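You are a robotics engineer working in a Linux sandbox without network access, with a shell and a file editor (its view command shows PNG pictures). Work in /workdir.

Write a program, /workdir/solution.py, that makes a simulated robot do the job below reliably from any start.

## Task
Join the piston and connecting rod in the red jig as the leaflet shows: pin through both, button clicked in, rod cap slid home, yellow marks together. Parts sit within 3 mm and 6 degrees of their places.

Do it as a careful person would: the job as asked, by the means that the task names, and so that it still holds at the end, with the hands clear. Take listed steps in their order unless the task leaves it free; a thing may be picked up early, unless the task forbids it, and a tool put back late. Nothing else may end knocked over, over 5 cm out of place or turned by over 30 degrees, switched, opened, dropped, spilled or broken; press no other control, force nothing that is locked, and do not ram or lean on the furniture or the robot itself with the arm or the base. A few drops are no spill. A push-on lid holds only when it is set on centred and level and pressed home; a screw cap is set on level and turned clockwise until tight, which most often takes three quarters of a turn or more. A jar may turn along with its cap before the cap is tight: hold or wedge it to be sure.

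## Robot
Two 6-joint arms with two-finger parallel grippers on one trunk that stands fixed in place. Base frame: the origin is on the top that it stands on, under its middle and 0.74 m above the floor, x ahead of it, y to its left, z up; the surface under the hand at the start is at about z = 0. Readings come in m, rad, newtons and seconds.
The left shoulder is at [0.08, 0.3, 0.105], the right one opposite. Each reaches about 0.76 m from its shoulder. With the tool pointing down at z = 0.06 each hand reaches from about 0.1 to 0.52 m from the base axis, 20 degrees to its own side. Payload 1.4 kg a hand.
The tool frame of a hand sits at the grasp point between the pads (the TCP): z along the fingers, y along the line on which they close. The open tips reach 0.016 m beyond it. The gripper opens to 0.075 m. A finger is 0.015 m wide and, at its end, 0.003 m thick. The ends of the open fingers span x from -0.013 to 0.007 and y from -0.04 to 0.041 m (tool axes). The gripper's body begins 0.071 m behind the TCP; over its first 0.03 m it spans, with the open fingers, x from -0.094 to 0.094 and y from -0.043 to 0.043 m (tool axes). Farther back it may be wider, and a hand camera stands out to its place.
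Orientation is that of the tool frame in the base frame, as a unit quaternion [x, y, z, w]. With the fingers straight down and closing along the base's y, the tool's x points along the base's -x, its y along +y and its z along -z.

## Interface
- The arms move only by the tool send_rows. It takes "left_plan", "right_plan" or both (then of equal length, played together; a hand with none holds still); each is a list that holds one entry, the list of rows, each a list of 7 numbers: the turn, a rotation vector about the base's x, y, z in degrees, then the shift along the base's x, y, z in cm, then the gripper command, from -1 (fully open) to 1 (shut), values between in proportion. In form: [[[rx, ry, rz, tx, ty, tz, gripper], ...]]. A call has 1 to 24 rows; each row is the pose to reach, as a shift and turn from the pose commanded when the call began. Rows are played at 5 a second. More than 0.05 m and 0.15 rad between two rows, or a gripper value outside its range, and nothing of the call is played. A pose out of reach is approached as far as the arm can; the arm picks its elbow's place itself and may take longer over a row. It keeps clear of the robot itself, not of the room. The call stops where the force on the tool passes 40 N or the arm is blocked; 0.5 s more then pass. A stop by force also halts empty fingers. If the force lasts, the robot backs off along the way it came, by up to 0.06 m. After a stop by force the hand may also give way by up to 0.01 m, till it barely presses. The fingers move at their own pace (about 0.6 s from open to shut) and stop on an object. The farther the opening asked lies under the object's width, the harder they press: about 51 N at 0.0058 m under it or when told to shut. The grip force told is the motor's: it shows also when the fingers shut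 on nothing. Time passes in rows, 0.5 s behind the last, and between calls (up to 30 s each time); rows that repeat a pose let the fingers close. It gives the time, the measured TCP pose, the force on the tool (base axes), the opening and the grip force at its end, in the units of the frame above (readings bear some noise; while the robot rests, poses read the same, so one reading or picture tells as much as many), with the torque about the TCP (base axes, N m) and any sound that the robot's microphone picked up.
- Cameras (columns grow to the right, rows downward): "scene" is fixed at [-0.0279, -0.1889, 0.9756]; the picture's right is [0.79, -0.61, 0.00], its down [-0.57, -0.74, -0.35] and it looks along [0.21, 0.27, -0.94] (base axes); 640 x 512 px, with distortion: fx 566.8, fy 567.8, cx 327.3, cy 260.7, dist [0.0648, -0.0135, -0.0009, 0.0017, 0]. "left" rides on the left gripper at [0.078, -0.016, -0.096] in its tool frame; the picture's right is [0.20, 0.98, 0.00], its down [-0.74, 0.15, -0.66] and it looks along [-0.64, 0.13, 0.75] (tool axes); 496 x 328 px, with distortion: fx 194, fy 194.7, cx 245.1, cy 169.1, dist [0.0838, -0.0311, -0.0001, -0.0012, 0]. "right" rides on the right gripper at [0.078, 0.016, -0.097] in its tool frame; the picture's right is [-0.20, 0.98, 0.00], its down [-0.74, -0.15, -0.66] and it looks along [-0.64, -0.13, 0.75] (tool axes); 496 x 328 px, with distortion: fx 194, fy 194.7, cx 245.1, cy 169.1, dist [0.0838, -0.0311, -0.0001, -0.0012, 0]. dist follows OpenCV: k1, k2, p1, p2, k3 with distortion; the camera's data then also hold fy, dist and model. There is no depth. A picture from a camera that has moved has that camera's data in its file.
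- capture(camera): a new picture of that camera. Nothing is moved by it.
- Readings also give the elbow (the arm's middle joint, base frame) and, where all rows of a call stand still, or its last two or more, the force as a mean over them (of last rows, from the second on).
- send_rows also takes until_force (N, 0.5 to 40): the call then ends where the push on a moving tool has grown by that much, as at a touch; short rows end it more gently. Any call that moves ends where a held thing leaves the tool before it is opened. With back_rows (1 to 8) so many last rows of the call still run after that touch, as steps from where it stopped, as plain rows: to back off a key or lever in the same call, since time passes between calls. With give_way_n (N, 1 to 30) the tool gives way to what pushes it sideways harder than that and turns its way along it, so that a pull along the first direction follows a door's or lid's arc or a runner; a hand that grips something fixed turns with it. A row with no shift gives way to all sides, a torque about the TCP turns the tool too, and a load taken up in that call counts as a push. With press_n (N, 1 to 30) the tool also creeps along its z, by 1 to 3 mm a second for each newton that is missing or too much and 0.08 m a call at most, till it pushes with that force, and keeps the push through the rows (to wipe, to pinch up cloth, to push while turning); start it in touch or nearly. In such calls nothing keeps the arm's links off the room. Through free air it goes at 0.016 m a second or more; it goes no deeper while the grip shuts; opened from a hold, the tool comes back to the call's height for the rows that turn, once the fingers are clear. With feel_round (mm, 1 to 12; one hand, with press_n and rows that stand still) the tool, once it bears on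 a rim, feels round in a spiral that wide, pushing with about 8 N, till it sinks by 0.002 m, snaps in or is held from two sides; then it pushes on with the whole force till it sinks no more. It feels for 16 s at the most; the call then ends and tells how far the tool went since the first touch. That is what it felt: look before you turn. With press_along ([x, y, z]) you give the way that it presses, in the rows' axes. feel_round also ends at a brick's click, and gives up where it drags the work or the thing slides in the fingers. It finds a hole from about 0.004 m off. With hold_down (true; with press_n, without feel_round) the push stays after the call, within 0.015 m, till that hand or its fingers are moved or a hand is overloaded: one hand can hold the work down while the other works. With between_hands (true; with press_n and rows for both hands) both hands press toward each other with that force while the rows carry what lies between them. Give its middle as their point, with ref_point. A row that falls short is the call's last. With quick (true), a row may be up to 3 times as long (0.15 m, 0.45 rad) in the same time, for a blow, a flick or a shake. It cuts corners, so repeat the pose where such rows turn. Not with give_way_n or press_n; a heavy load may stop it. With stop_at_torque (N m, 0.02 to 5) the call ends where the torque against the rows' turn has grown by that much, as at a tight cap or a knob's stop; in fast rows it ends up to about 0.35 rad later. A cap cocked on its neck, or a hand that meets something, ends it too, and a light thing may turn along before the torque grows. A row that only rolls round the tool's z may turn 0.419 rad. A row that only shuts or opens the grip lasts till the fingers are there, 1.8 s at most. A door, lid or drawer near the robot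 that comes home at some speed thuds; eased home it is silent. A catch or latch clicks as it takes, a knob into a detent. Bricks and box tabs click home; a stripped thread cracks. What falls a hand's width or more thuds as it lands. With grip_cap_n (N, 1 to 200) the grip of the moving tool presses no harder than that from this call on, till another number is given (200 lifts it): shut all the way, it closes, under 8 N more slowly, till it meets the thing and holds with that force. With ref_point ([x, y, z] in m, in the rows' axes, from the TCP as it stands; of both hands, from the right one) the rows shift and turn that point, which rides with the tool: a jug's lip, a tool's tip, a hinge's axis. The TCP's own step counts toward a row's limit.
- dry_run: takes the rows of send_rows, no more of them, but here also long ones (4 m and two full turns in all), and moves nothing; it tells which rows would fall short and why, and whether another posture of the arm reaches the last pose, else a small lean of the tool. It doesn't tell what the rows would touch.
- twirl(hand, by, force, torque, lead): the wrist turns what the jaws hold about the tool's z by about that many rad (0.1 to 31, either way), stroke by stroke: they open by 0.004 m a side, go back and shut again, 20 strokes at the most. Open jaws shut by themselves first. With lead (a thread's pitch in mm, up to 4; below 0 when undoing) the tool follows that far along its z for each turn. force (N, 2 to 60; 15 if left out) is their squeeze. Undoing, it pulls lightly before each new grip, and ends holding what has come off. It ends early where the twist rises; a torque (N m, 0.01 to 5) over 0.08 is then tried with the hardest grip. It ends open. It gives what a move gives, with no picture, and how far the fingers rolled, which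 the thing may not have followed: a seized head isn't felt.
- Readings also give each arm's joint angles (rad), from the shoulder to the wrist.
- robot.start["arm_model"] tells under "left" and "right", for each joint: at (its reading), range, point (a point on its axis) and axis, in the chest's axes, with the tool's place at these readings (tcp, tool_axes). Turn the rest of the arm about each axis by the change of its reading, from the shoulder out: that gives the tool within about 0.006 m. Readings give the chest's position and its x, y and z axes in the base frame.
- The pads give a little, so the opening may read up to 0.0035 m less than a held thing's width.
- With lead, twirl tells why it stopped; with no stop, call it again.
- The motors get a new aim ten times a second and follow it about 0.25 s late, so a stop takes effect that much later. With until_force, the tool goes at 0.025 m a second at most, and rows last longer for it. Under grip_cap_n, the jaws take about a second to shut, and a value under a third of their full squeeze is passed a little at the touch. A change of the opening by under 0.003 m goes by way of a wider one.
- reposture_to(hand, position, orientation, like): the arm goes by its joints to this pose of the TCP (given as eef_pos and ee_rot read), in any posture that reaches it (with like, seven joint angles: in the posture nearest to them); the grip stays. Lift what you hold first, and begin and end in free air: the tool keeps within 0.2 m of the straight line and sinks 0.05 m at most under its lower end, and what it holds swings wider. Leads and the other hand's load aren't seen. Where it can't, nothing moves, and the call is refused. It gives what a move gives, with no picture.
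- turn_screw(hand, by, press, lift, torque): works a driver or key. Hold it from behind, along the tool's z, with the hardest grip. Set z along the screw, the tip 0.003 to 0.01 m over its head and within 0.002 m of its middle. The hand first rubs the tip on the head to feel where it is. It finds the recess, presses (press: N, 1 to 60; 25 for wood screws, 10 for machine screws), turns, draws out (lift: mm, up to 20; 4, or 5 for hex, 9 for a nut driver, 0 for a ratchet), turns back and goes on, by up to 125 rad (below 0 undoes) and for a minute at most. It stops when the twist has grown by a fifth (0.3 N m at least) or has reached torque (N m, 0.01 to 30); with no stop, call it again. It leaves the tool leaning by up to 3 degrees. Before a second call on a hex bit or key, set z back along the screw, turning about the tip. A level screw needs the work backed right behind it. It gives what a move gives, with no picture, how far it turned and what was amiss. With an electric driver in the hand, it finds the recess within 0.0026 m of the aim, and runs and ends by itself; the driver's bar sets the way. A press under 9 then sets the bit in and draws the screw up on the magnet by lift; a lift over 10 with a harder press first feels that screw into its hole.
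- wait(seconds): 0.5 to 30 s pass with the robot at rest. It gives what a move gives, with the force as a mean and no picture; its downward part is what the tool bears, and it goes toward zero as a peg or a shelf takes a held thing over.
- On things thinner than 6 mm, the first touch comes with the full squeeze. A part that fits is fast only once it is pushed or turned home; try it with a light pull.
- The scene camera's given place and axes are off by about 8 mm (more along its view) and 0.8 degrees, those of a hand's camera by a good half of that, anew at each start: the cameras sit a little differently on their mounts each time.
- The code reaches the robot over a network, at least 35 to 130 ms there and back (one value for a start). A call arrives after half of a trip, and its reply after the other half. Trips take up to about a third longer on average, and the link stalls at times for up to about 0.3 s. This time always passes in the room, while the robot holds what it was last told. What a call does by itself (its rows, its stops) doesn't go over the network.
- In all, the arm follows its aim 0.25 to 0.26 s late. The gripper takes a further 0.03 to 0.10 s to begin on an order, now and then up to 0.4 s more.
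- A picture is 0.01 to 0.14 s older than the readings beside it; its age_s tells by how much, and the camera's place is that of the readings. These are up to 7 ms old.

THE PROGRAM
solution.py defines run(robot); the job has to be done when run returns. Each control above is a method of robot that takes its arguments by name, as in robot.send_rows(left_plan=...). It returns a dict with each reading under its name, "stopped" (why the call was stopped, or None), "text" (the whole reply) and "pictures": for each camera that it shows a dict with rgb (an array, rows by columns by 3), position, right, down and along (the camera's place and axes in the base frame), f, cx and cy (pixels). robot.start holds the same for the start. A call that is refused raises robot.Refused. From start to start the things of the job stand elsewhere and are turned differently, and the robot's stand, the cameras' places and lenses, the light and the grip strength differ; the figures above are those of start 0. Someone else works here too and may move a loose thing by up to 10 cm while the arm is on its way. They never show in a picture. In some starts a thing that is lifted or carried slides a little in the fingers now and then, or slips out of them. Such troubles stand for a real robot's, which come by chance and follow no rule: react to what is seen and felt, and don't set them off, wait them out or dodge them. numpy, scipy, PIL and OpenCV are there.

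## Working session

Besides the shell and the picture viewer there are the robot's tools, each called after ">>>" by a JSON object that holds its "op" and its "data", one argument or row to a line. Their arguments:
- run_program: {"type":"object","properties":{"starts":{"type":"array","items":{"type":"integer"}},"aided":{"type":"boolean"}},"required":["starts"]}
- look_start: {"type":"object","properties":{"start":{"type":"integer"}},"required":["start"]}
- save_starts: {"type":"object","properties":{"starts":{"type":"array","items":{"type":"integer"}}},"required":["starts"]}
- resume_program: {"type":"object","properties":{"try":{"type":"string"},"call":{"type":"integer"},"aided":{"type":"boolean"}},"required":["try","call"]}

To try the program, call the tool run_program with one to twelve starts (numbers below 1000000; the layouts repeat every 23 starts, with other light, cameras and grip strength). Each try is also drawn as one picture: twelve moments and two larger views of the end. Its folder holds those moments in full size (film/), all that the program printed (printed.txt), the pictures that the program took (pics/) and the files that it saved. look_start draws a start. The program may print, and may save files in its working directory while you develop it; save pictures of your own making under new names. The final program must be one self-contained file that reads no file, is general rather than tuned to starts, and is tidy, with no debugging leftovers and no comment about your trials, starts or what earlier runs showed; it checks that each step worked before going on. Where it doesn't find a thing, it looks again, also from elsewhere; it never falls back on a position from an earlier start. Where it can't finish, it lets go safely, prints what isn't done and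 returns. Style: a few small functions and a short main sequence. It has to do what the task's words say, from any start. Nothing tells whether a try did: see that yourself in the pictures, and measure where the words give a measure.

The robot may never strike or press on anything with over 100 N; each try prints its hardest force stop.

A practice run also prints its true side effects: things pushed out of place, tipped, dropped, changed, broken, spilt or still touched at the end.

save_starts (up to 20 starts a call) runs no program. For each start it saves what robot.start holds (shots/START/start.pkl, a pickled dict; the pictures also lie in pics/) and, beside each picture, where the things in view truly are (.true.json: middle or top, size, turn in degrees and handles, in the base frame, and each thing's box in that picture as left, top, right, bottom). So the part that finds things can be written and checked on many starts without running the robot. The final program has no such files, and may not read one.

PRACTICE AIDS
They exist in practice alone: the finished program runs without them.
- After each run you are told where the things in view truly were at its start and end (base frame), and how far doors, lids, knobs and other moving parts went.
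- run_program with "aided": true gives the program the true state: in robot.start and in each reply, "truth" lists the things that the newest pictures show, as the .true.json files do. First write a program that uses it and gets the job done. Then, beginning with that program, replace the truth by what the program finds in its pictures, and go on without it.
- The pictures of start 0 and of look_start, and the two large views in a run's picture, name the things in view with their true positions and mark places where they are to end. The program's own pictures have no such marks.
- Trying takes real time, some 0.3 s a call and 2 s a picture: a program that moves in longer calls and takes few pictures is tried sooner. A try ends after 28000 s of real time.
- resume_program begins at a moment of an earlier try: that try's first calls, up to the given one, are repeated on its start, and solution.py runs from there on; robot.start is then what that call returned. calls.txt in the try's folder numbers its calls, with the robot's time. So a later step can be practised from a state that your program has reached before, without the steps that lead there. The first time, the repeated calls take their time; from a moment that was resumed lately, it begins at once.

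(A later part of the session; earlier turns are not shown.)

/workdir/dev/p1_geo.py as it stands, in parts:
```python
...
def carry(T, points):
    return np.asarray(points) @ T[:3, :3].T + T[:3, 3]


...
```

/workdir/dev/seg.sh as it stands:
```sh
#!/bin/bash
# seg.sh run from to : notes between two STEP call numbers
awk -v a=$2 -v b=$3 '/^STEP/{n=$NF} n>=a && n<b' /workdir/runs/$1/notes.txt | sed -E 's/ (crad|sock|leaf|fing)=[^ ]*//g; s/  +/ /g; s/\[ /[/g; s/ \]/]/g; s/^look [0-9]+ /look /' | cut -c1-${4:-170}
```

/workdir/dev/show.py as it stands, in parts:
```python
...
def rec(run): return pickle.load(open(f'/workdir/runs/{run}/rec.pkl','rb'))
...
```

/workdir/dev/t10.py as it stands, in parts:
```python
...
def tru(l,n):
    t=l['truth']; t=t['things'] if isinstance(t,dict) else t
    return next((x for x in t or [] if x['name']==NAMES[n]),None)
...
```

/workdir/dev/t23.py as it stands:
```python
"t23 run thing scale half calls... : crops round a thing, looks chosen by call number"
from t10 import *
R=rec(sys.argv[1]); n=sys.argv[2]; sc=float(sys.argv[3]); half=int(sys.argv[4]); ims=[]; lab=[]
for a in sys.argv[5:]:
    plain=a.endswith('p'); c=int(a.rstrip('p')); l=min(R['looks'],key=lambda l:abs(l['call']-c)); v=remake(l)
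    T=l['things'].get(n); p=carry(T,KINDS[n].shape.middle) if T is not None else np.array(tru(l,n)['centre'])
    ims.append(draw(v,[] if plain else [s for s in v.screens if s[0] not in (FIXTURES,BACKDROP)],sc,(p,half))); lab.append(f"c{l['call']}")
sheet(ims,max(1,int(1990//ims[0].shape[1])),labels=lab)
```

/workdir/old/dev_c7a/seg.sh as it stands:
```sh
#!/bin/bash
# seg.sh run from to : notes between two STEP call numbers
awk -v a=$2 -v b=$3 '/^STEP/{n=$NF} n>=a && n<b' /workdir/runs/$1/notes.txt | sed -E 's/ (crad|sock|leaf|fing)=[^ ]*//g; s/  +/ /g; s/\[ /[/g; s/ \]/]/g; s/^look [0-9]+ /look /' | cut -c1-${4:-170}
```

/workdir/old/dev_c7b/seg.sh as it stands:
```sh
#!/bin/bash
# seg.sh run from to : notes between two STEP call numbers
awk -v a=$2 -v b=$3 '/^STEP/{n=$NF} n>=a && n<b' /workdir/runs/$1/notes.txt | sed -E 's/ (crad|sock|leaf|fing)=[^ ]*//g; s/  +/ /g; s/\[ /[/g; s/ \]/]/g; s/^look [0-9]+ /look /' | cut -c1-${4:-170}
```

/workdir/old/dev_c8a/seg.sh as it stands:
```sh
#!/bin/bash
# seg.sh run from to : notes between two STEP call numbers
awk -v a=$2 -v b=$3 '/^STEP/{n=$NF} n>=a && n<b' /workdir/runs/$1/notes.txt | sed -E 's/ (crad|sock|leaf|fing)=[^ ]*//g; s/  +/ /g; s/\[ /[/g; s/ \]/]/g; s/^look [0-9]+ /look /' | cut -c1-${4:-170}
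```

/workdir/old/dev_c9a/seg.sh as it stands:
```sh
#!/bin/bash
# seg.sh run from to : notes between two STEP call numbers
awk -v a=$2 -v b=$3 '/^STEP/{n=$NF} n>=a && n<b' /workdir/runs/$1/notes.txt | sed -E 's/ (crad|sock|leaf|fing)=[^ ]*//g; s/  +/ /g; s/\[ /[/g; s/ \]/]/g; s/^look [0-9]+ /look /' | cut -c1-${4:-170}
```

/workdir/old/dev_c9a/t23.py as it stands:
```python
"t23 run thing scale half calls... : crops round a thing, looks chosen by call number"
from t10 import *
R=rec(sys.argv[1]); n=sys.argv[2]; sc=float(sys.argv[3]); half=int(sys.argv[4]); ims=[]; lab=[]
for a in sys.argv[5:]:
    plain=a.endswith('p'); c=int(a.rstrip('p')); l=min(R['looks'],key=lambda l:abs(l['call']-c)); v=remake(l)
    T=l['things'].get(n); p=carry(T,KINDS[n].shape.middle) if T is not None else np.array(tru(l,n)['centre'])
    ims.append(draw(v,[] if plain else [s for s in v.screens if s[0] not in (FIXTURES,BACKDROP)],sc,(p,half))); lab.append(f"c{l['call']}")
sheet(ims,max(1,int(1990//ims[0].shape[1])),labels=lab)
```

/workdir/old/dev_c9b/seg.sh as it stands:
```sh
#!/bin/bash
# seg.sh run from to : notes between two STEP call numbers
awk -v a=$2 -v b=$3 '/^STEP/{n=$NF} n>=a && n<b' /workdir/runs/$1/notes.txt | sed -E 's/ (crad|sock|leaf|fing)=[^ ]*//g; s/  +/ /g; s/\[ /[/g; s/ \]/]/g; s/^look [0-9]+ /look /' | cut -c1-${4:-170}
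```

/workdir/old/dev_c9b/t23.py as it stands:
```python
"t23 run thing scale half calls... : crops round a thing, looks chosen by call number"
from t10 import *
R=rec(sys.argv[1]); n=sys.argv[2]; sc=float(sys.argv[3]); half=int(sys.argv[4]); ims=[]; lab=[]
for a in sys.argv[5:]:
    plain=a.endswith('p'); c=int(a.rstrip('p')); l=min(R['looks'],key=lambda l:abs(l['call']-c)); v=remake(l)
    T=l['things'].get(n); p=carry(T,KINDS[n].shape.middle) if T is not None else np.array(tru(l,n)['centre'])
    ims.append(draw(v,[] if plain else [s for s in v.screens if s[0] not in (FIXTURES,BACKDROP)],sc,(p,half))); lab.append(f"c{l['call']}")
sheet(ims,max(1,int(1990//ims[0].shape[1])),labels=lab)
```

```bash
cd /workdir/dev; ./seg.sh 026_start12 177 373 150 | grep -vE "^look" | head -90
```

```text
STEP insert_pin call 177
take pin right lean 30 open 37 c181 pin [0.305 -0.179 0.024] tilt 0 | true off [1. 2. -0.] tilt 0
 width 17.9 in hand [-0.6 0. -1.5 0. 2.2 0.]
 arrive() c193 at [0.7 -0.7 56.1] [0.3 0.5 -0.] F[-3.7 -10.5 -6.4] w17.9 
 go((0,0,28),None) c194 at [1.5 0.7 25.8] [-0.1 -0.4 -0.3] F[3.6 8.9 3.8] w17.9 
 line_up((0,0,28),0.8) c199 at [1.8 -0.4 30.1] [0.1 -1.6 -0.4] F[-1.6 -5.5 -0.7] w17.9 
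 go((0,0,-3),(0,0,0)) c200 at [1.3 -1.1 22.6] [1. 1.5 -0.] F[1.7 2.9 11.7] w17.9 
 go((0,0,28),None) c201 at [1.4 0.2 29.2] [0.4 0.1 -0.1] F[-5.3 -9.1 -5.9] w17.9 
 line_up((0,0,28),0.8) c206 at [12.6 -4.8 27.6] [-1.2 -3.3 0.] F[-5. -9.7 0.1] w17.9 
 go((0,0,-3),(0,0,0)) c207 at [4.3 -1.5 25.4] [0.8 1.4 0.1] F[0.4 0.3 11.8] w17.9 
 go((1.5,0,28),None) c208 at [5. -1.2 27.4] [-0.1 -0.6 0.2] F[-5.3 -11.7 -4.3] w17.9 
 line_up((1.5,0,28),0.8) c213 at [7.5 -1.5 24.8] [-0.1 -1.6 -0.9] F[-0.7 -3.4 0.6] w17.9 
 go((1.5,0,-3),(0,0,0)) c214 at [-11. 7.5 20.7] [1.9 4.1 -0.3] F[-1.6 -2.3 8.8] w17.9 
 go((-1.5,0,28),None) c215 at [-4. 3.6 25.8] [0.1 0.1 -0.2] F[-3.5 -10. -4.5] w17.7 
 line_up((-1.5,0,28),0.8) c220 at [-2.6 -0.7 25.1] [-1.2 -0.3 0.4] F[1.2 3.5 -2.6] w17.7 
 go((-1.5,0,-3),(0,0,0)) c221 at [-7.1 0.9 15.5] [1. 2.3 0.] F[4.1 4.4 6.3] w17.7 
 press((0,0,-6),) c223 at [-5.3 0.9 13.4] [0.6 1.9 -0.] F[-0.2 -1.2 1.4] w17.7 
 let_go() c225 at [0. 0. 0.] [-0. -0. 0.] F[-3.9 -8.2 -5.5] w36.7 
after c228: piston [-26.6 0.5 51.7] [0.1 0.2 -0.1] rod [-27.5 0.2 51.1] [0.1 -0.4 -0.3] pin [-26.6 0.5 51.7] [0.1 0.2 -0.1] rod[83. -1. -1.]t0 pin[-4.
STEP insert_button call 228
take button left lean 20 open 41 c230 button [0.25 -0.148 0.006] tilt 0 | true off [0. 2. -2.] tilt 0
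 width 21.4 in hand [0.9 0. 0.6 0. 6.1 0.]
 arrive() c241 at [1.9 -1.2 54.5] [0.8 -0.4 0.1] F[3.1 -3.3 2.8] w21.4 
 go((0,0,10),None) c242 at [13.7 0.5 14.7] [0. -3.4 -0.7] F[-1.9 -3.8 6.2] w21.4 
 line_up((0,0,10),0.8) c247 at [14.4 1. 12.8] [0.1 -2.7 -1.1] F[1.3 -3.1 -0.8] w21.4 
 go((0,0,-3),(0,0,0)) c248 at [16.4 7.4 7.] [2.3 -4.2 -0.8] F[3.1 -6.9 4.7] w21.4 
 go((0,0,10),None) c249 at [11. 6.8 12.1] [1.2 -2.4 -0.6] F[-4.5 -1.7 -3.5] w21.4 
 line_up((0,0,10),0.8) c254 at [11.7 7.8 13.3] [1.3 -2. -0.8] F[3. -3.2 -0.7] w21.4 
 go((0,0,-3),(0,0,0)) c255 at [11.5 16.8 7.4] [4.6 -2.9 -0.3] F[2.3 -4.5 3.1] w21.4 
 go((1.5,0,10),None) c256 at [8.4 9.5 13.7] [2.2 -1.7 -0.4] F[-2.2 1.3 -2.4] w21.4 
 line_up((1.5,0,10),0.8) c261 at [7.6 10.8 12.8] [1.4 -1.6 -0.1] F[-1.5 -1. -0.8] w21.4 
 go((1.5,0,-3),(0,0,0)) c262 at [11.1 15.9 9.1] [4.5 -2.8 0.4] F[7.2 -3.3 6.4] w21.4 
 go((-1.5,0,10),None) c263 at [7.5 9.7 14.2] [1.9 -2. -0.5] F[-2.8 -0.7 -2.] w21.4 
 line_up((-1.5,0,10),0.8) c268 at [7. 11. 13.5] [1.4 -1.2 -0.8] F[-1.1 -1.9 0.7] w21.4 
 go((-1.5,0,-3),(0,0,0)) c269 at [10.1 15.4 10.4] [4.2 -3.2 0.3] F[4.7 -3.2 5.7] w21.4 
 go((0,1.5,10),None) c270 at [6.8 11.9 13.6] [2.2 -1.6 -0.1] F[-2.1 -0.6 -1.] w21.4 
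 line_up((0,1.5,10),0.8) c275 at [7.5 11.7 12.7] [1.5 -1.4 0.] F[0.1 -1.3 0.2] w21.4 
 go((0,1.5,-3),(0,0,0)) c276 at [10.3 15.2 10.1] [4.1 -2.9 0.3] F[4.5 -4.3 5.9] w21.4 
 go((0,-1.5,10),None) c277 at [8.5 9.8 14.9] [2.5 -1.9 -0.1] F[0.5 0.5 -0.4] w21.4 
 line_up((0,-1.5,10),0.8) c282 at [7.5 8.9 14.9] [1.1 -1.3 0.1] F[-1.6 -0.8 1.8] w21.4 
 go((0,-1.5,-3),(0,0,0)) c283 at [10.4 13.8 11.1] [4.2 -2.8 0.5] F[6.4 -5. 6.2] w21.4 
PRINT Setback: the button does not go down into its place.
set_down lean 20 at [0.25 -0.148 0.006] tilt 0
 arrive() c288 at [-18.1 0.5 49.5] [0.5 3.6 1.3] F[-3.8 11.3 -3.2] w21.4 
 go((0,0,6),) c289 at [-12. -2.5 8.5] [-0.5 2.5 0.9] F[1. -0.6 3.7] w21.4 
 go((0,0,-3),(0,0,0)) c290 at [-13.2 -2.8 0.4] [-0.8 2.6 0.5] F[0.4 -0.4 6.] w21.4 
 let_go() c292 at [0. 0. 0.] [-0. 0. -0.] F[0.3 -0.3 -5.] w41.5 
relocate button c292
confirm True c296 button [0.247 -0.134 0.007] tilt 0 | true off [0. 2. -1.] tilt 0
after c296: piston [-25.8 -0. 51.3] [0.7 2.7 0.5] rod [-26.3 -0.8 51.] [-0.1 -0. 0.] pin [-26.6 0.5 51.6] [0. 0.1 0.] rod[83. -1. -1.]t0
STEP insert_button call 296
take button left lean 10 open 41 c299 button [0.247 -0.134 0.007] tilt 0 | true off [0. 2. -1.] tilt 0
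PRINT Setback: the fingers missed the button.
after c310: piston [-25.8 -0. 51.3] [0.7 2.7 0.5] rod [-26.2 -0.8 51.] [-0.1 0. 0.] pin [-26.6 0.5 51.6] [0. 0.1 0.] rod[83. -1. -1.]t0
STEP insert_button call 310
relocate button c316
confirm True c320 button [0.252 -0.173 0.006] tilt 1 | true off [1. 2. -2.] tilt 0
take button right lean 1 open 41 c320 button [0.252 -0.173 0.006] tilt 1 | true off [1. 2. -2.] tilt 0
 width 21.3 in hand [1.4 0. -2. 0. 1.7 0.]
set_down lean 0 at [0.142 0.069 0.008] tilt 0
 arrive() c331 at [-5.2 1.4 52.7] [0.1 1.7 -0.3] F[-0.6 -9.3 -2.2] w21.3 
 go((0,0,6),) c332 at [-8.5 1.4 10.7] [0.4 2.2 -0.1] F[0.5 1. 3.6] w21.3 
 go((0,0,-3),(0,0,0)) c333 at [-6.7 1.2 -0.2] [-0. 1.7 -0.3] F[-0.4 1.1 3.7] w21.3 
 let_go() c335 at [0. 0. 0.] [-0. -0. -0.] F[-2.1 0.1 -3.7] w41.3 
relocate button c335
confirm True c339 button [0.142 0.075 0.007] tilt 0 | true off [-3. 1. -1.] tilt 0
take button left lean 10 open 41 c339 button [0.142 0.075 0.007] tilt 0 | true off [-3. 1. -1.] tilt 0
 width 21.3 in hand [-5.5 0. 3.7 0. -22. 0.]
 arrive() c355 at [-6.3 -1.1 48.5] [0.4 1.7 -0.4] F[-0.6 -1.7 -2.6] w21.3 
 go((0,0,10),None) c356 at [-2.9 -2.2 11.4] [-0.1 0.4 0.1] F[-1.3 0.3 1.6] w21.3 
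 line_up((0,0,10),0.8) c360 at [-0.3 -0.4 9.7] [-0.1 -0.3 0.1] F[0.4 -1.2 0.5] w21.3 
 go((0,0,-3),(0,0,0)) c361 at [-3.9 2.5 3.7] [0.7 0.8 0.3] F[1.4 -1.4 10.] w21.3 
 go((0,0,10),None) c362 at [-5. -6.6 8.] [-1.4 0.9 -0.] F[-2.8 3.7 -3.6] w21.3 
 line_up((0,0,10),0.8) c366 at [-0. 0.4 9.3] [0. -0.3 0.2] F[1.5 -0.5 -0.1] w21.3 
 go((0,0,-3),(0,0,0)) c367 at [0.4 2.4 0.4] [0.9 -0.1 -0.1] F[0.5 -0.3 5.6] w21.3 
 press((0,0,-7),) c369 at [0.6 1.7 0.2] [0.7 -0.2 -0.2] F[2.9 -1.6 -0.2] w21.3 snap
 let_go() c371 at [0. 0. 0.] [-0. 0. -0.] F[-4.8 3.3 -4.4] w41.3 snap
after c373: piston [-26.5 -0.4 51.2] [-0.3 -0.2 -0.1] rod [-26.5 -0.4 51.1] [-0.1 0.1 0.] pin [-26.6 0.4 51.6] [0. 0.1 0.] button [-26.6 0.1 81.4] [-0
```

```bash
cd /workdir/dev; cat > t50.py <<'E'
"t50 run part from to : truth of a part, when it changes"
from t10 import *
R=rec(sys.argv[1]); last=None; J=R['looks'][-1]['things']['jig']
for i,(k,kw,r) in enumerate(R['calls']):
    if not int(sys.argv[3])<=i<=int(sys.argv[4]) or not r.get('truth'): continue
    t=tru(r,sys.argv[2])
    if t and (last is None or np.linalg.norm(np.array(t['centre'])-last['centre'])>.002 or abs(t['tilt']-last['tilt'])>3):
        print(i,k[:4],t['centre'],(carry(inv(J),t['centre'])*1000).round(),t['tilt'],t['yaw'],r.get('heard','')); last=t
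E
./r t50.py 026_start12 pin 177 490; ./r t50.py 026_start12 piston 177 490
```

```text
177 capt [0.304, -0.181, 0.024] [292.  48.  24.] 0 15.0 
189 send [0.304, -0.182, 0.073] [293.  48.  73.] 1 15.0 
191 send [0.259, 0.135, 0.137] [-24.   7. 137.] 1 103.0 
192 send [0.254, 0.135, 0.138] [-24.   2. 138.] 1 105.0 
194 send [0.254, 0.135, 0.107] [-24.   2. 107.] 1 105.0 
196 send [0.256, 0.141, 0.109] [-30.   4. 109.] 1 105.0 
200 send [0.256, 0.14, 0.104] [-29.   4. 104.] 4 106.0 
201 send [0.257, 0.141, 0.109] [-30.   5. 109.] 2 106.0 
203 send [0.259, 0.141, 0.104] [-30.   7. 104.] 2 107.0 
207 send [0.261, 0.145, 0.105] [-34.   9. 105.] 3 106.0 
210 send [0.26, 0.143, 0.105] [-32.   8. 105.] 2 107.0 
214 send [0.265, 0.15, 0.106] [-39.  13. 106.] 24 108.0 
215 send [0.262, 0.145, 0.11] [-34.  10. 110.] 30 110.0 
217 send [0.26, 0.144, 0.109] [-33.   8. 109.] 30 110.0 
218 send [0.256, 0.143, 0.109] [-32.   4. 109.] 31 111.0 
221 send [0.258, 0.145, 0.1] [-34.   6. 100.] 28 110.0 
222 send [0.257, 0.144, 0.098] [-33.   5.  98.] 29 110.0 
244 send [0.259, 0.144, 0.097] [-33.   7.  97.] 28 110.0 
249 send [0.259, 0.147, 0.098] [-36.   7.  98.] 30 111.0 
255 send [0.257, 0.146, 0.098] [-35.   5.  98.] 29 112.0 
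256 send [0.248, 0.148, 0.1] [-37.  -4. 100.] 33 98.0 
262 send [0.249, 0.145, 0.098] [-34.  -3.  98.] 27 103.0 
263 send [0.242, 0.148, 0.098] [-37. -10.  98.] 44 94.0 
266 send [0.243, 0.146, 0.098] [-35.  -9.  98.] 40 97.0 
269 send [0.244, 0.142, 0.098] [-31.  -8.  98.] 34 97.0 
270 send [0.241, 0.146, 0.097] [-35. -11.  97.] 47 95.0 
273 send [0.242, 0.145, 0.098] [-34. -10.  98.] 42 97.0 
276 send [0.243, 0.142, 0.098] [-31.  -9.  98.] 35 98.0 
277 send [0.239, 0.146, 0.097] [-35. -13.  97.] 52 92.0 
279 send [0.24, 0.145, 0.098] [-34. -12.  98.] 46 96.0 
280 send [0.241, 0.144, 0.098] [-33. -11.  98.] 42 97.0 
281 send [0.24, 0.145, 0.098] [-34. -12.  98.] 46 95.0 
282 send [0.239, 0.146, 0.097] [-35. -13.  97.] 50 93.0 
283 send [0.243, 0.142, 0.098] [-31.  -9.  98.] 34 101.0 
285 send [0.151, 0.131, 0.01] [ -21. -101.   10.] 90 100.0 
177 capt [0.255, 0.14, 0.052] [-29.   3.  52.] 0 -90.0 
```

```bash
cd /workdir/dev; ./seg.sh 026_start12 177 228 150 | grep -E "^look"; ./r t23.py 026_start12 piston 4 55 193 195 202 209 216 227 227p 228 228p
```

```text
look right c181 cap=0.70/1.0/7 butt=0.84/1.0/3 pin=0.78/1.0/0
look right c183 cap=0.76/1.0/1 pin=0.77/1.0/3
look right c190 cap=0.76/1.0/1 pin=0.50/0.8/2
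look right c193 pin=0.49/0.8/0 pist=0.52/0.8/2
look right c195 pin=0.78/0.8/1 pist=0.61/0.7/1
look right c202 pin=0.63/1.0/4 pist=0.60/0.7/1
look right c209 pin=0.63/0.9/3 pist=0.58/0.7/1
look right c216 pin=0.20/0.9/4 pist=0.49/0.6/7
look right c228 jig=0.70/0.5/2 rod=0.70/0.6/1 butt=0.74/0.6/0 pist=0.52/1.0/0
```

View /workdir/v/a.png

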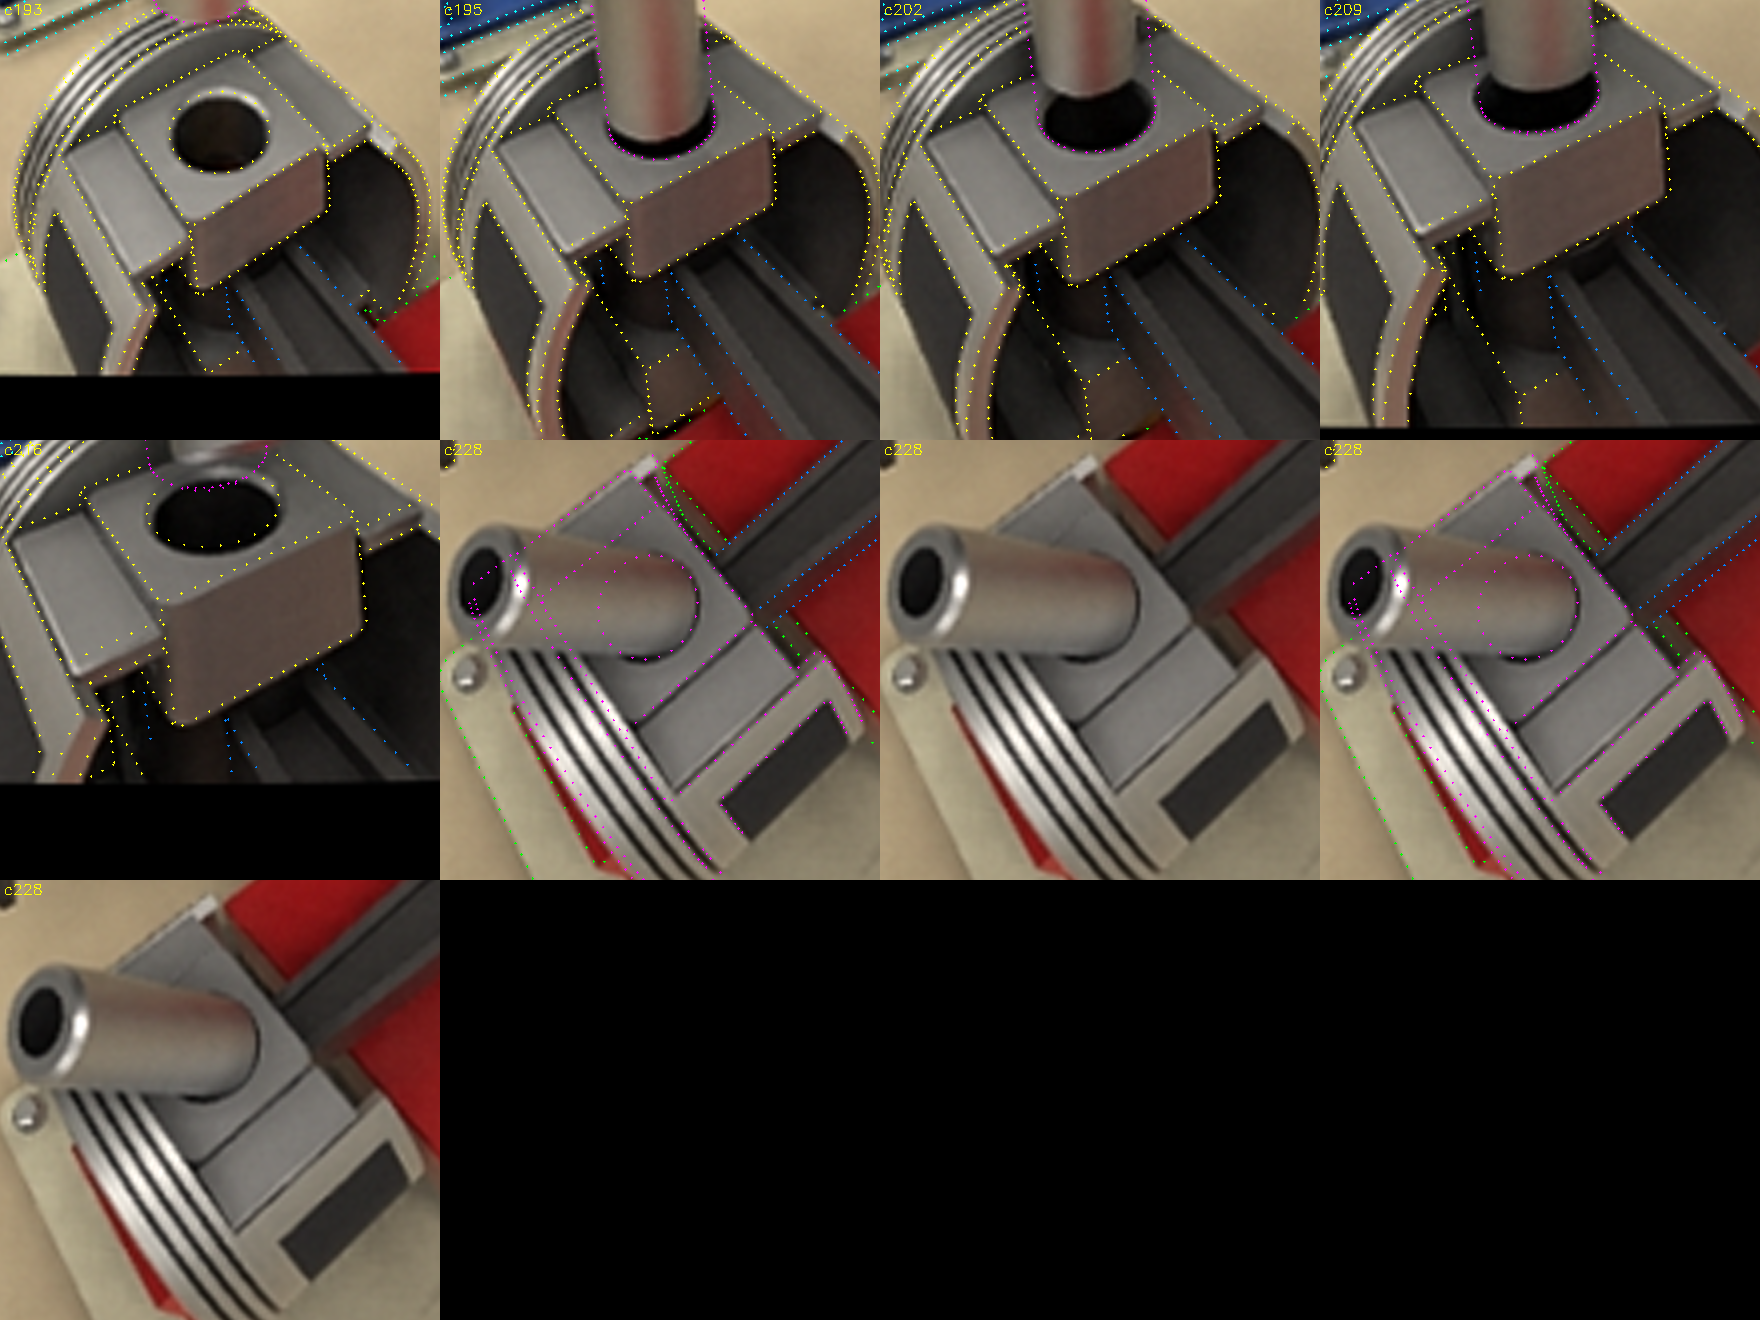

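```bash
cd /workdir/dev; f() { ./seg.sh $1 $2 $3 150 | grep -E "^(STEP|take|confirm|set_down|nudge|PRINT|after| width|reloc|DROP|LANDED)"; }; f 026_start3 67 221; f 026_start3 314 420; ./r t50.py 026_start3 pin 314 450; ./r t38.py 026_start3 | grep -v "^  " | cut -c1-190
```

```text
STEP seat_piston call 67
take piston left lean 9 open 63 c69 piston [0.258 0.165 0.029] tilt 96 | true off [9. -2. -0.] tilt 96
 width 50.4 in hand [-0.7 0. -1. 0. -2.8 0.]
set_down lean 5 at [0.375 0.357 0.029] tilt 90
relocate piston c82
confirm True c86 piston [0.376 0.357 0.027] tilt 90 | true off [12. -3. 2.] tilt 90
take piston left lean 45 open 75 c86 piston [0.376 0.357 0.027] tilt 90 | true off [12. -3. 2.] tilt 90
 width 50.6 in hand [-1. 0. 0.6 0. 1.1 0.]
set_down lean 45 at [0.105 0.107 0.038] tilt 90
PRINT Setback: the left arm was held up: stopped in row 11 (left hand): the held thing left the tool; the commanded pose is now the measured one.
PRINT To report: the piston slipped from the fingers and was dropped.
relocate piston c101
after c107: 
STEP seat_piston call 107
take piston left lean 36 open 64 c109 piston [0.115 0.099 0.038] tilt 66 | true off [9. 0. 0.] tilt 67
PRINT Setback: the left arm was held up: out of reach.
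after c116: 
STEP seat_piston call 116
take piston left lean 46 open 64 c122 piston [0.115 0.099 0.038] tilt 66 | true off [9. -0. 0.] tilt 67
PRINT Setback: the left arm was held up: out of reach.
after c131: 
STEP seat_piston call 131
take piston left lean 26 open 64 c133 piston [0.115 0.099 0.038] tilt 66 | true off [9. -0. 0.] tilt 67
PRINT Setback: the left arm was held up: out of reach.
after c139: 
STEP seat_piston call 139
take piston left lean 36 open 64 c141 piston [0.115 0.099 0.038] tilt 66 | true off [9. -0. 0.] tilt 67
PRINT Setback: the left arm was held up: out of reach.
after c147: 
STEP seat_piston call 147
take piston left lean 46 open 64 c150 piston [0.115 0.099 0.038] tilt 66 | true off [9. -0. 0.] tilt 67
PRINT Setback: the left arm was held up: out of reach.
after c156: 
STEP seat_piston call 156
take piston left lean 26 open 64 c158 piston [0.115 0.099 0.038] tilt 66 | true off [9. -0. 0.] tilt 67
PRINT Setback: the left arm was held up: out of reach.
after c164: 
STEP seat_piston call 164
take piston left lean 26 open 73 c170 piston [0.115 0.099 0.038] tilt 66 | true off [8. -1. 0.] tilt 67
 width 49.9 in hand [-0.8 0. 0.7 0. 4.6 0.]
set_down lean 40 at [0.1 0.105 0.038] tilt 0
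relocate piston c188
confirm True c195 piston [0.1 0.101 0.038] tilt 4 | true off [9. -0. -0.] tilt 4
take piston left lean 6 open 64 c195 piston [0.1 0.101 0.038] tilt 4 | true off [9. -0. -0.] tilt 4
 width 43.7 in hand [1.2 0. -0.1 0. 6.4 0.]
after c221: piston [-25.9 0.4 51.1] [0. 0.1 -0.] 
STEP insert_pin call 314
take pin right lean 20 open 37 c316 pin [0.308 -0.391 0.025] tilt 0 | true off [3. -2. 1.] tilt 0
 width 17.8 in hand [-0.6 0. 0.1 0. 10.6 0.]
PRINT Setback: the right arm was held up: stopped in row 8 (right hand): the held thing left the tool; the commanded pose is now the measured one.
PRINT To report: the pin slipped from the fingers and was dropped.
relocate pin c326
confirm True c334 pin [0.284 -0.406 0.01] tilt 91 | true off [4. -1. 0.] tilt 90
after c334: piston [-25.9 0.4 51.4] [-0.3 0. 0.1] rod [-25.6 1.1 51.] [-0. 0. -0.2] rod[83. 2. -1.]t0
STEP insert_pin call 334
take pin right lean 40 open 37 c336 pin [0.284 -0.407 0.01] tilt 90 | true off [4. -2. 0.] tilt 90
 width 17.5 in hand [-1.4 0. 1.2 0. 0.4 0.]
set_down lean 50 at [0.152 0.017 0.024] tilt 0
DROP pin from [0.286 -0.38 0.059] jig frame [0.435 0.028 0.059] c349
PRINT Setback: let fall for practice.
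PRINT To report: the pin slipped from the fingers and was dropped.
relocate pin c353
LANDED pin [0.299, -0.369, 0.01] jig frame [0.425 0.041 0.01] tilt 90 yaw -61.0
confirm True c361 pin [0.302 -0.372 0.009] tilt 90 | true off [3. -3. -1.] tilt 90
after c361: piston [-25.9 0.4 51.4] [-0.3 0. 0.1] rod [-25.5 1. 51.] [0. 0. -0.2] rod[83. 2. -1.]t0
STEP insert_pin call 361
take pin right lean 40 open 31 c363 pin [0.303 -0.372 0.009] tilt 90 | true off [4. -3. -1.] tilt 90
 width 17.5 in hand [0.1 0. -0.6 0. -8.3 0.]
set_down lean 50 at [0.151 -0.068 0.024] tilt 0
relocate pin c380
confirm True c384 pin [0.151 -0.066 0.026] tilt 0 | true off [6. -6. 2.] tilt 0
take pin left lean 20 open 37 c384 pin [0.151 -0.066 0.026] tilt 0 | true off [6. -6. 2.] tilt 0
 width 17.8 in hand [1.6 0. 1.6 0. 19.2 0.]
PRINT Setback: the left arm was held up: stopped in row 12 (left hand): the held thing left the tool; the commanded pose is now the measured one.
PRINT To report: the pin slipped from the fingers and was dropped.
relocate pin c402
confirm False c409 pin [0.251 0.017 0.025] tilt 7 | true off [445. 8. 755.] tilt 90
confirm False c414 pin [-0.045 0.137 0.009] tilt 90 | true off [149. 128. 739.] tilt 90
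confirm False c429 pin [0.272 -0.054 0.064] tilt 0 | true off [466. -63. 794.] tilt 90
confirm False c438 pin [0.227 -0.081 0.05] tilt 90 | true off [421. -90. 780.] tilt 90
confirm False c444 pin [0.08 -0.382 0.016] tilt 90 | true off [274. -391. 746.] tilt 90
confirm False c455 pin [0.102 0.33 0.01] tilt 90 | true off [296. 321. 740.] tilt 90
confirm False c460 pin [0.048 0.231 0.015] tilt 90 | true off [242. 222. 745.] tilt 90
confirm False c472 pin [0.048 0.231 0.015] tilt 90 | true off [242. 222. 745.] tilt 90
confirm False c475 pin [0.082 0.217 0.016] tilt 90 | true off [276. 208. 746.] tilt 90
confirm False c475 pin [0.08 -0.382 0.016] tilt 90 | true off [274. -391. 746.] tilt 90
confirm False c475 pin [0.091 0.375 0.015] tilt 90 | true off [285. 366. 745.] tilt 90
confirm False c475 pin [-0.044 0.318 0.025] tilt 0 | true off [150. 309. 755.] tilt 90
confirm False c484 pin [-0.129 0.145 0.022] tilt 0 | true off [65. 136. 752.] tilt 90
confirm False c493 pin [0.223 0.252 0.024] tilt 0 | true off [417. 243. 754.] tilt 90
confirm False c505 pin [-0.083 0.265 0.009] tilt 90 | true off [111. 256. 739.] tilt 90
PRINT Setback: the pin is nowhere to be seen.
after c513: piston [-26.1 0.4 51.5] [-0.2 -0. 0.] rod [-25.9 1. 50.9] [-0. -0. -0.3] rod[83. 2. -1.]t0
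314 capt [0.305, -0.389, 0.024] [444.  47.  24.] 0 -126.0 
323 send [0.28, -0.405, 0.01] [460.  22.  10.] 90 -67.0 
347 send [0.281, -0.405, 0.059] [460.  23.  59.] 90 -67.0 
349 send [0.281, -0.379, 0.058] [434.  22.  58.] 91 -59.0 
350 send [0.299, -0.369, 0.01] [424.  40.  10.] 90 -61.0 
371 send [0.299, -0.369, 0.059] [424.  40.  59.] 90 -62.0 
373 send [0.263, -0.295, 0.103] [350.   4. 103.] 29 -29.0 
374 send [0.146, -0.063, 0.071] [ 119. -116.   71.] 1 57.0 
375 send [0.144, -0.063, 0.07] [ 119. -118.   70.] 0 58.0 
377 send [0.143, -0.064, 0.026] [ 120. -119.   26.] 0 59.0 
378 send [0.145, -0.061, 0.024] [ 117. -117.   24.] 2 58.0 
397 send [0.145, -0.058, 0.076] [ 114. -117.   76.] 0 58.0 
399 send [-0.006, 0.004, 0.01] [  54. -268.   10.] 90 8.0 
400 repo [-0.117, -0.008, -0.091] [  67. -379.  -91.] 118 -17.0 
401 send [-0.194, 0.009, -0.73] [  50. -456. -730.] 90 -55.0 thud
026_start3 98 left  row 10 (row 10: the arm would meet the robot's body; short by 0.005 m and 0.0 rad) [0.1051, 0.1136, 0.0949] [ 0.39 -0.39  2.66  1.07  0.7   1.44]
026_start3 98 piston stopped in row 11 (left hand):
026_start3 114 left  row 4 (row 4: the arm would meet the robot's body; short by 0.007 m and 0.0 rad) [0.1014, 0.1185, 0.0742] [ 2.13 -0.4   2.57  1.05  2.18 -1.47]
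026_start3 129 left  row 3 (row 3: the arm would meet the robot's body; short by 0.005 m and 0.0 rad) [0.1029, 0.1189, 0.0938] [ 2.24 -0.32  2.56  1.13  2.34 -1.27]
026_start3 137 left  row 8 (row 8: the arm would meet the robot's body; short by 0.004 m and 0.0 rad) [0.1009, 0.1185, 0.0546] [ 1.98 -0.43  2.58  0.99  2.   -1.63]
026_start3 145 left  row 4 (row 4: the arm would meet the robot's body; short by 0.006 m and 0.0 rad) [0.103, 0.1197, 0.0742] [ 2.12 -0.41  2.58  1.05  2.18 -1.46]
026_start3 154 left  row 3 (row 3: the arm would meet the robot's body; short by 0.005 m and 0.017 rad) [0.1028, 0.1188, 0.0928] [ 2.24 -0.32  2.56  1.13  2.34 -1.27]
026_start3 162 left  row 7 (row 7: the arm would meet the robot's body; short by 0.005 m and 0.017 rad) [0.1007, 0.1193, 0.0548] [ 1.98 -0.44  2.58  1.    2.   -1.63]
026_start3 323 piston stopped in row 8 (right hand):
026_start3 399 rod stopped in row 12 (left hand):
026_start3 401 heard thud
```

```bash
cd /workdir/dev; f() { ./seg.sh $1 $2 $3 170 | grep -E "^(STEP|take|confirm|set_down|nudge|PRINT|after| width|reloc|DROP|LANDED)"; }; f 026_start0 154 230;  ./r t50.py 026_start0 piston 140 230; f 026_start0 372 475; ./r t50.py 026_start0 cap 400 430
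```

```text
STEP lay_rod call 154
take rod left lean 0 open 40 c157 rod [0.314 0.194 0.009] tilt 0 | true off [-10. 2. -1.] tilt 0
 width 21.6 in hand [-1.1 0. 0. 0. 5.9 0.]
DROP rod from [0.289 0.158 0.086] jig frame [0.002 0.093 0.086] c166
PRINT Setback: let fall for practice.
PRINT To report: the rod slipped from the fingers and was dropped.
relocate rod c170
LANDED rod [0.292, 0.081, 0.013] jig frame [0.08 0.095 0.013] tilt 5 yaw -92.0
confirm True c178 rod [0.285 0.084 0.014] tilt 6 | true off [-7. 3. 1.] tilt 5
after c178: piston [-24.6 2.2 51.3] [1.2 0.2 -0.3] 
STEP seat_piston call 178
take piston left lean 9 open 64 c180 piston [0.196 0.191 0.052] tilt 1 | true off [-9. 2. -0.] tilt 0
 width 43.7 in hand [-0.7 0. -0.8 0. -4.8 0.]
PRINT Setback: the left arm was held up: stopped in row 8 (left hand): the held thing left the tool; the commanded pose is now the measured one.
PRINT To report: the piston slipped from the fingers and was dropped.
relocate piston c189
confirm True c201 piston [0.198 0.191 0.054] tilt 5 | true off [-10. -0. -0.] tilt 5
after c201: piston [-27.8 2.3 53.9] [3.4 -3.4 0.5] 
STEP seat_piston call 201
take piston left lean 24 open 64 c203 piston [0.198 0.191 0.054] tilt 5 | true off [-10. -0. -0.] tilt 5
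 width 43.7 in hand [-0.2 0. 0.7 0. 0.6 0.]
after c230: piston [-26.2 0.6 51.4] [0.1 -0.2 -0.3] 
140 send [0.204, 0.191, 0.083] [-32.   9.  83.] 0 -91.0 
141 send [0.205, 0.189, 0.066] [-30.  10.  66.] 0 -90.0 
146 send [0.205, 0.19, 0.052] [-31.  10.  52.] 0 -90.0 
186 send [0.208, 0.191, 0.054] [-32.  13.  54.] 5 -90.0 
209 send [0.208, 0.191, 0.104] [-32.  13. 104.] 5 -90.0 
211 send [0.204, 0.191, 0.102] [-33.   9. 102.] 0 -90.0 
213 send [0.205, 0.19, 0.084] [-31.  10.  84.] 0 -90.0 
215 send [0.205, 0.189, 0.065] [-30.  10.  65.] 0 -90.0 
218 send [0.205, 0.189, 0.063] [-30.  10.  63.] 0 -91.0 
221 send [0.205, 0.19, 0.052] [-31.  10.  52.] 0 -90.0 
STEP lay_cap call 372
take cap right lean 0 open 39 c374 cap [0.258 -0.2 0.008] tilt 0 | true off [-5. 1. -2.] tilt 0
 width 19.7 in hand [1.6 0. -0.4 0. -3.4 0.]
DROP cap from [0.263 -0.129 0.071] jig frame [0.289 0.063 0.071] c388
PRINT Setback: let fall for practice.
PRINT To report: the cap slipped from the fingers and was dropped.
relocate cap c392
LANDED cap [0.252, -0.126, 0.014] jig frame [0.286 0.052 0.014] tilt 90 yaw 118.0
confirm True c405 cap [0.246 -0.126 0.011] tilt 91 | true off [-6. 0. -3.] tilt 90
after c405: piston [-26.2 -0.1 51.5] [-0.8 -0.4 -0.7] rod [-25.5 -0.4 51.4] [-0.6 0.1 0.1] pin [-26.2 -0.1 51.5] [-0.8 -0.4 -0.7] button [-26.5 -0.1 82.1] [-0. -0.4 0.4] 
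STEP lay_cap call 405
take cap right lean 46 open 38 c407 cap [0.245 -0.125 0.011] tilt 91 | true off [-7. 1. -3.] tilt 90
 width 19.7 in hand [-0.7 0. 1.7 0. 15. 0.]
set_down lean 45 at [0.31 -0.15 0.038] tilt 90
PRINT Setback: the right arm was held up: stopped in row 12 (right hand): the held thing left the tool; the commanded pose is now the measured one.
PRINT To report: the cap slipped from the fingers and was dropped.
relocate cap c424
after c428: piston [-26.1 -0.5 51.] [2.6 -2.4 3.4] rod [-25.4 -0.4 51.4] [-0.5 0.1 0.1] pin [-26.2 -0.1 51.5] [-0.8 -0.4 -0.7] button [-26.5 -0.2 82.1] [-0. -0.4 0.4] rod
STEP lay_cap call 428
take cap right lean 50 open 39 c430 cap [0.305 -0.137 0.034] tilt 90 | true off [-6. 3. -4.] tilt 90
 width 19.7 in hand [1.1 0. 0.1 0. 18.5 0.]
set_down lean 40 at [0.299 -0.297 0.01] tilt 0
relocate cap c447
confirm True c451 cap [0.314 -0.309 0.007] tilt 0 | true off [-5. 1. -3.] tilt 0
take cap right lean 10 open 39 c451 cap [0.314 -0.309 0.007] tilt 0 | true off [-5. 1. -3.] tilt 0
 width 19.7 in hand [-1.2 0. -0.7 0. 0.2 0.]
after c475: piston [-26.4 -0.2 50.9] [1.1 -1.2 1.] rod [-25.5 -0.4 51.5] [-0.6 0.1 0.] pin [-26.2 -0.1 51.5] [-0.8 -0.4 -0.7] button [-26.5 -0.2 82.1] [-0. -0.4 0.4] cap 
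400 capt [0.252, -0.126, 0.014] [285.  54.  14.] 90 118.0 
416 send [0.251, -0.127, 0.064] [286.  53.  64.] 90 179.0 
418 send [0.295, -0.142, 0.089] [302.  97.  89.] 132 136.0 
419 send [0.313, -0.142, 0.093] [302. 115.  93.] 89 90.0 
421 send [0.311, -0.14, 0.038] [300. 113.  38.] 90 89.0 
```

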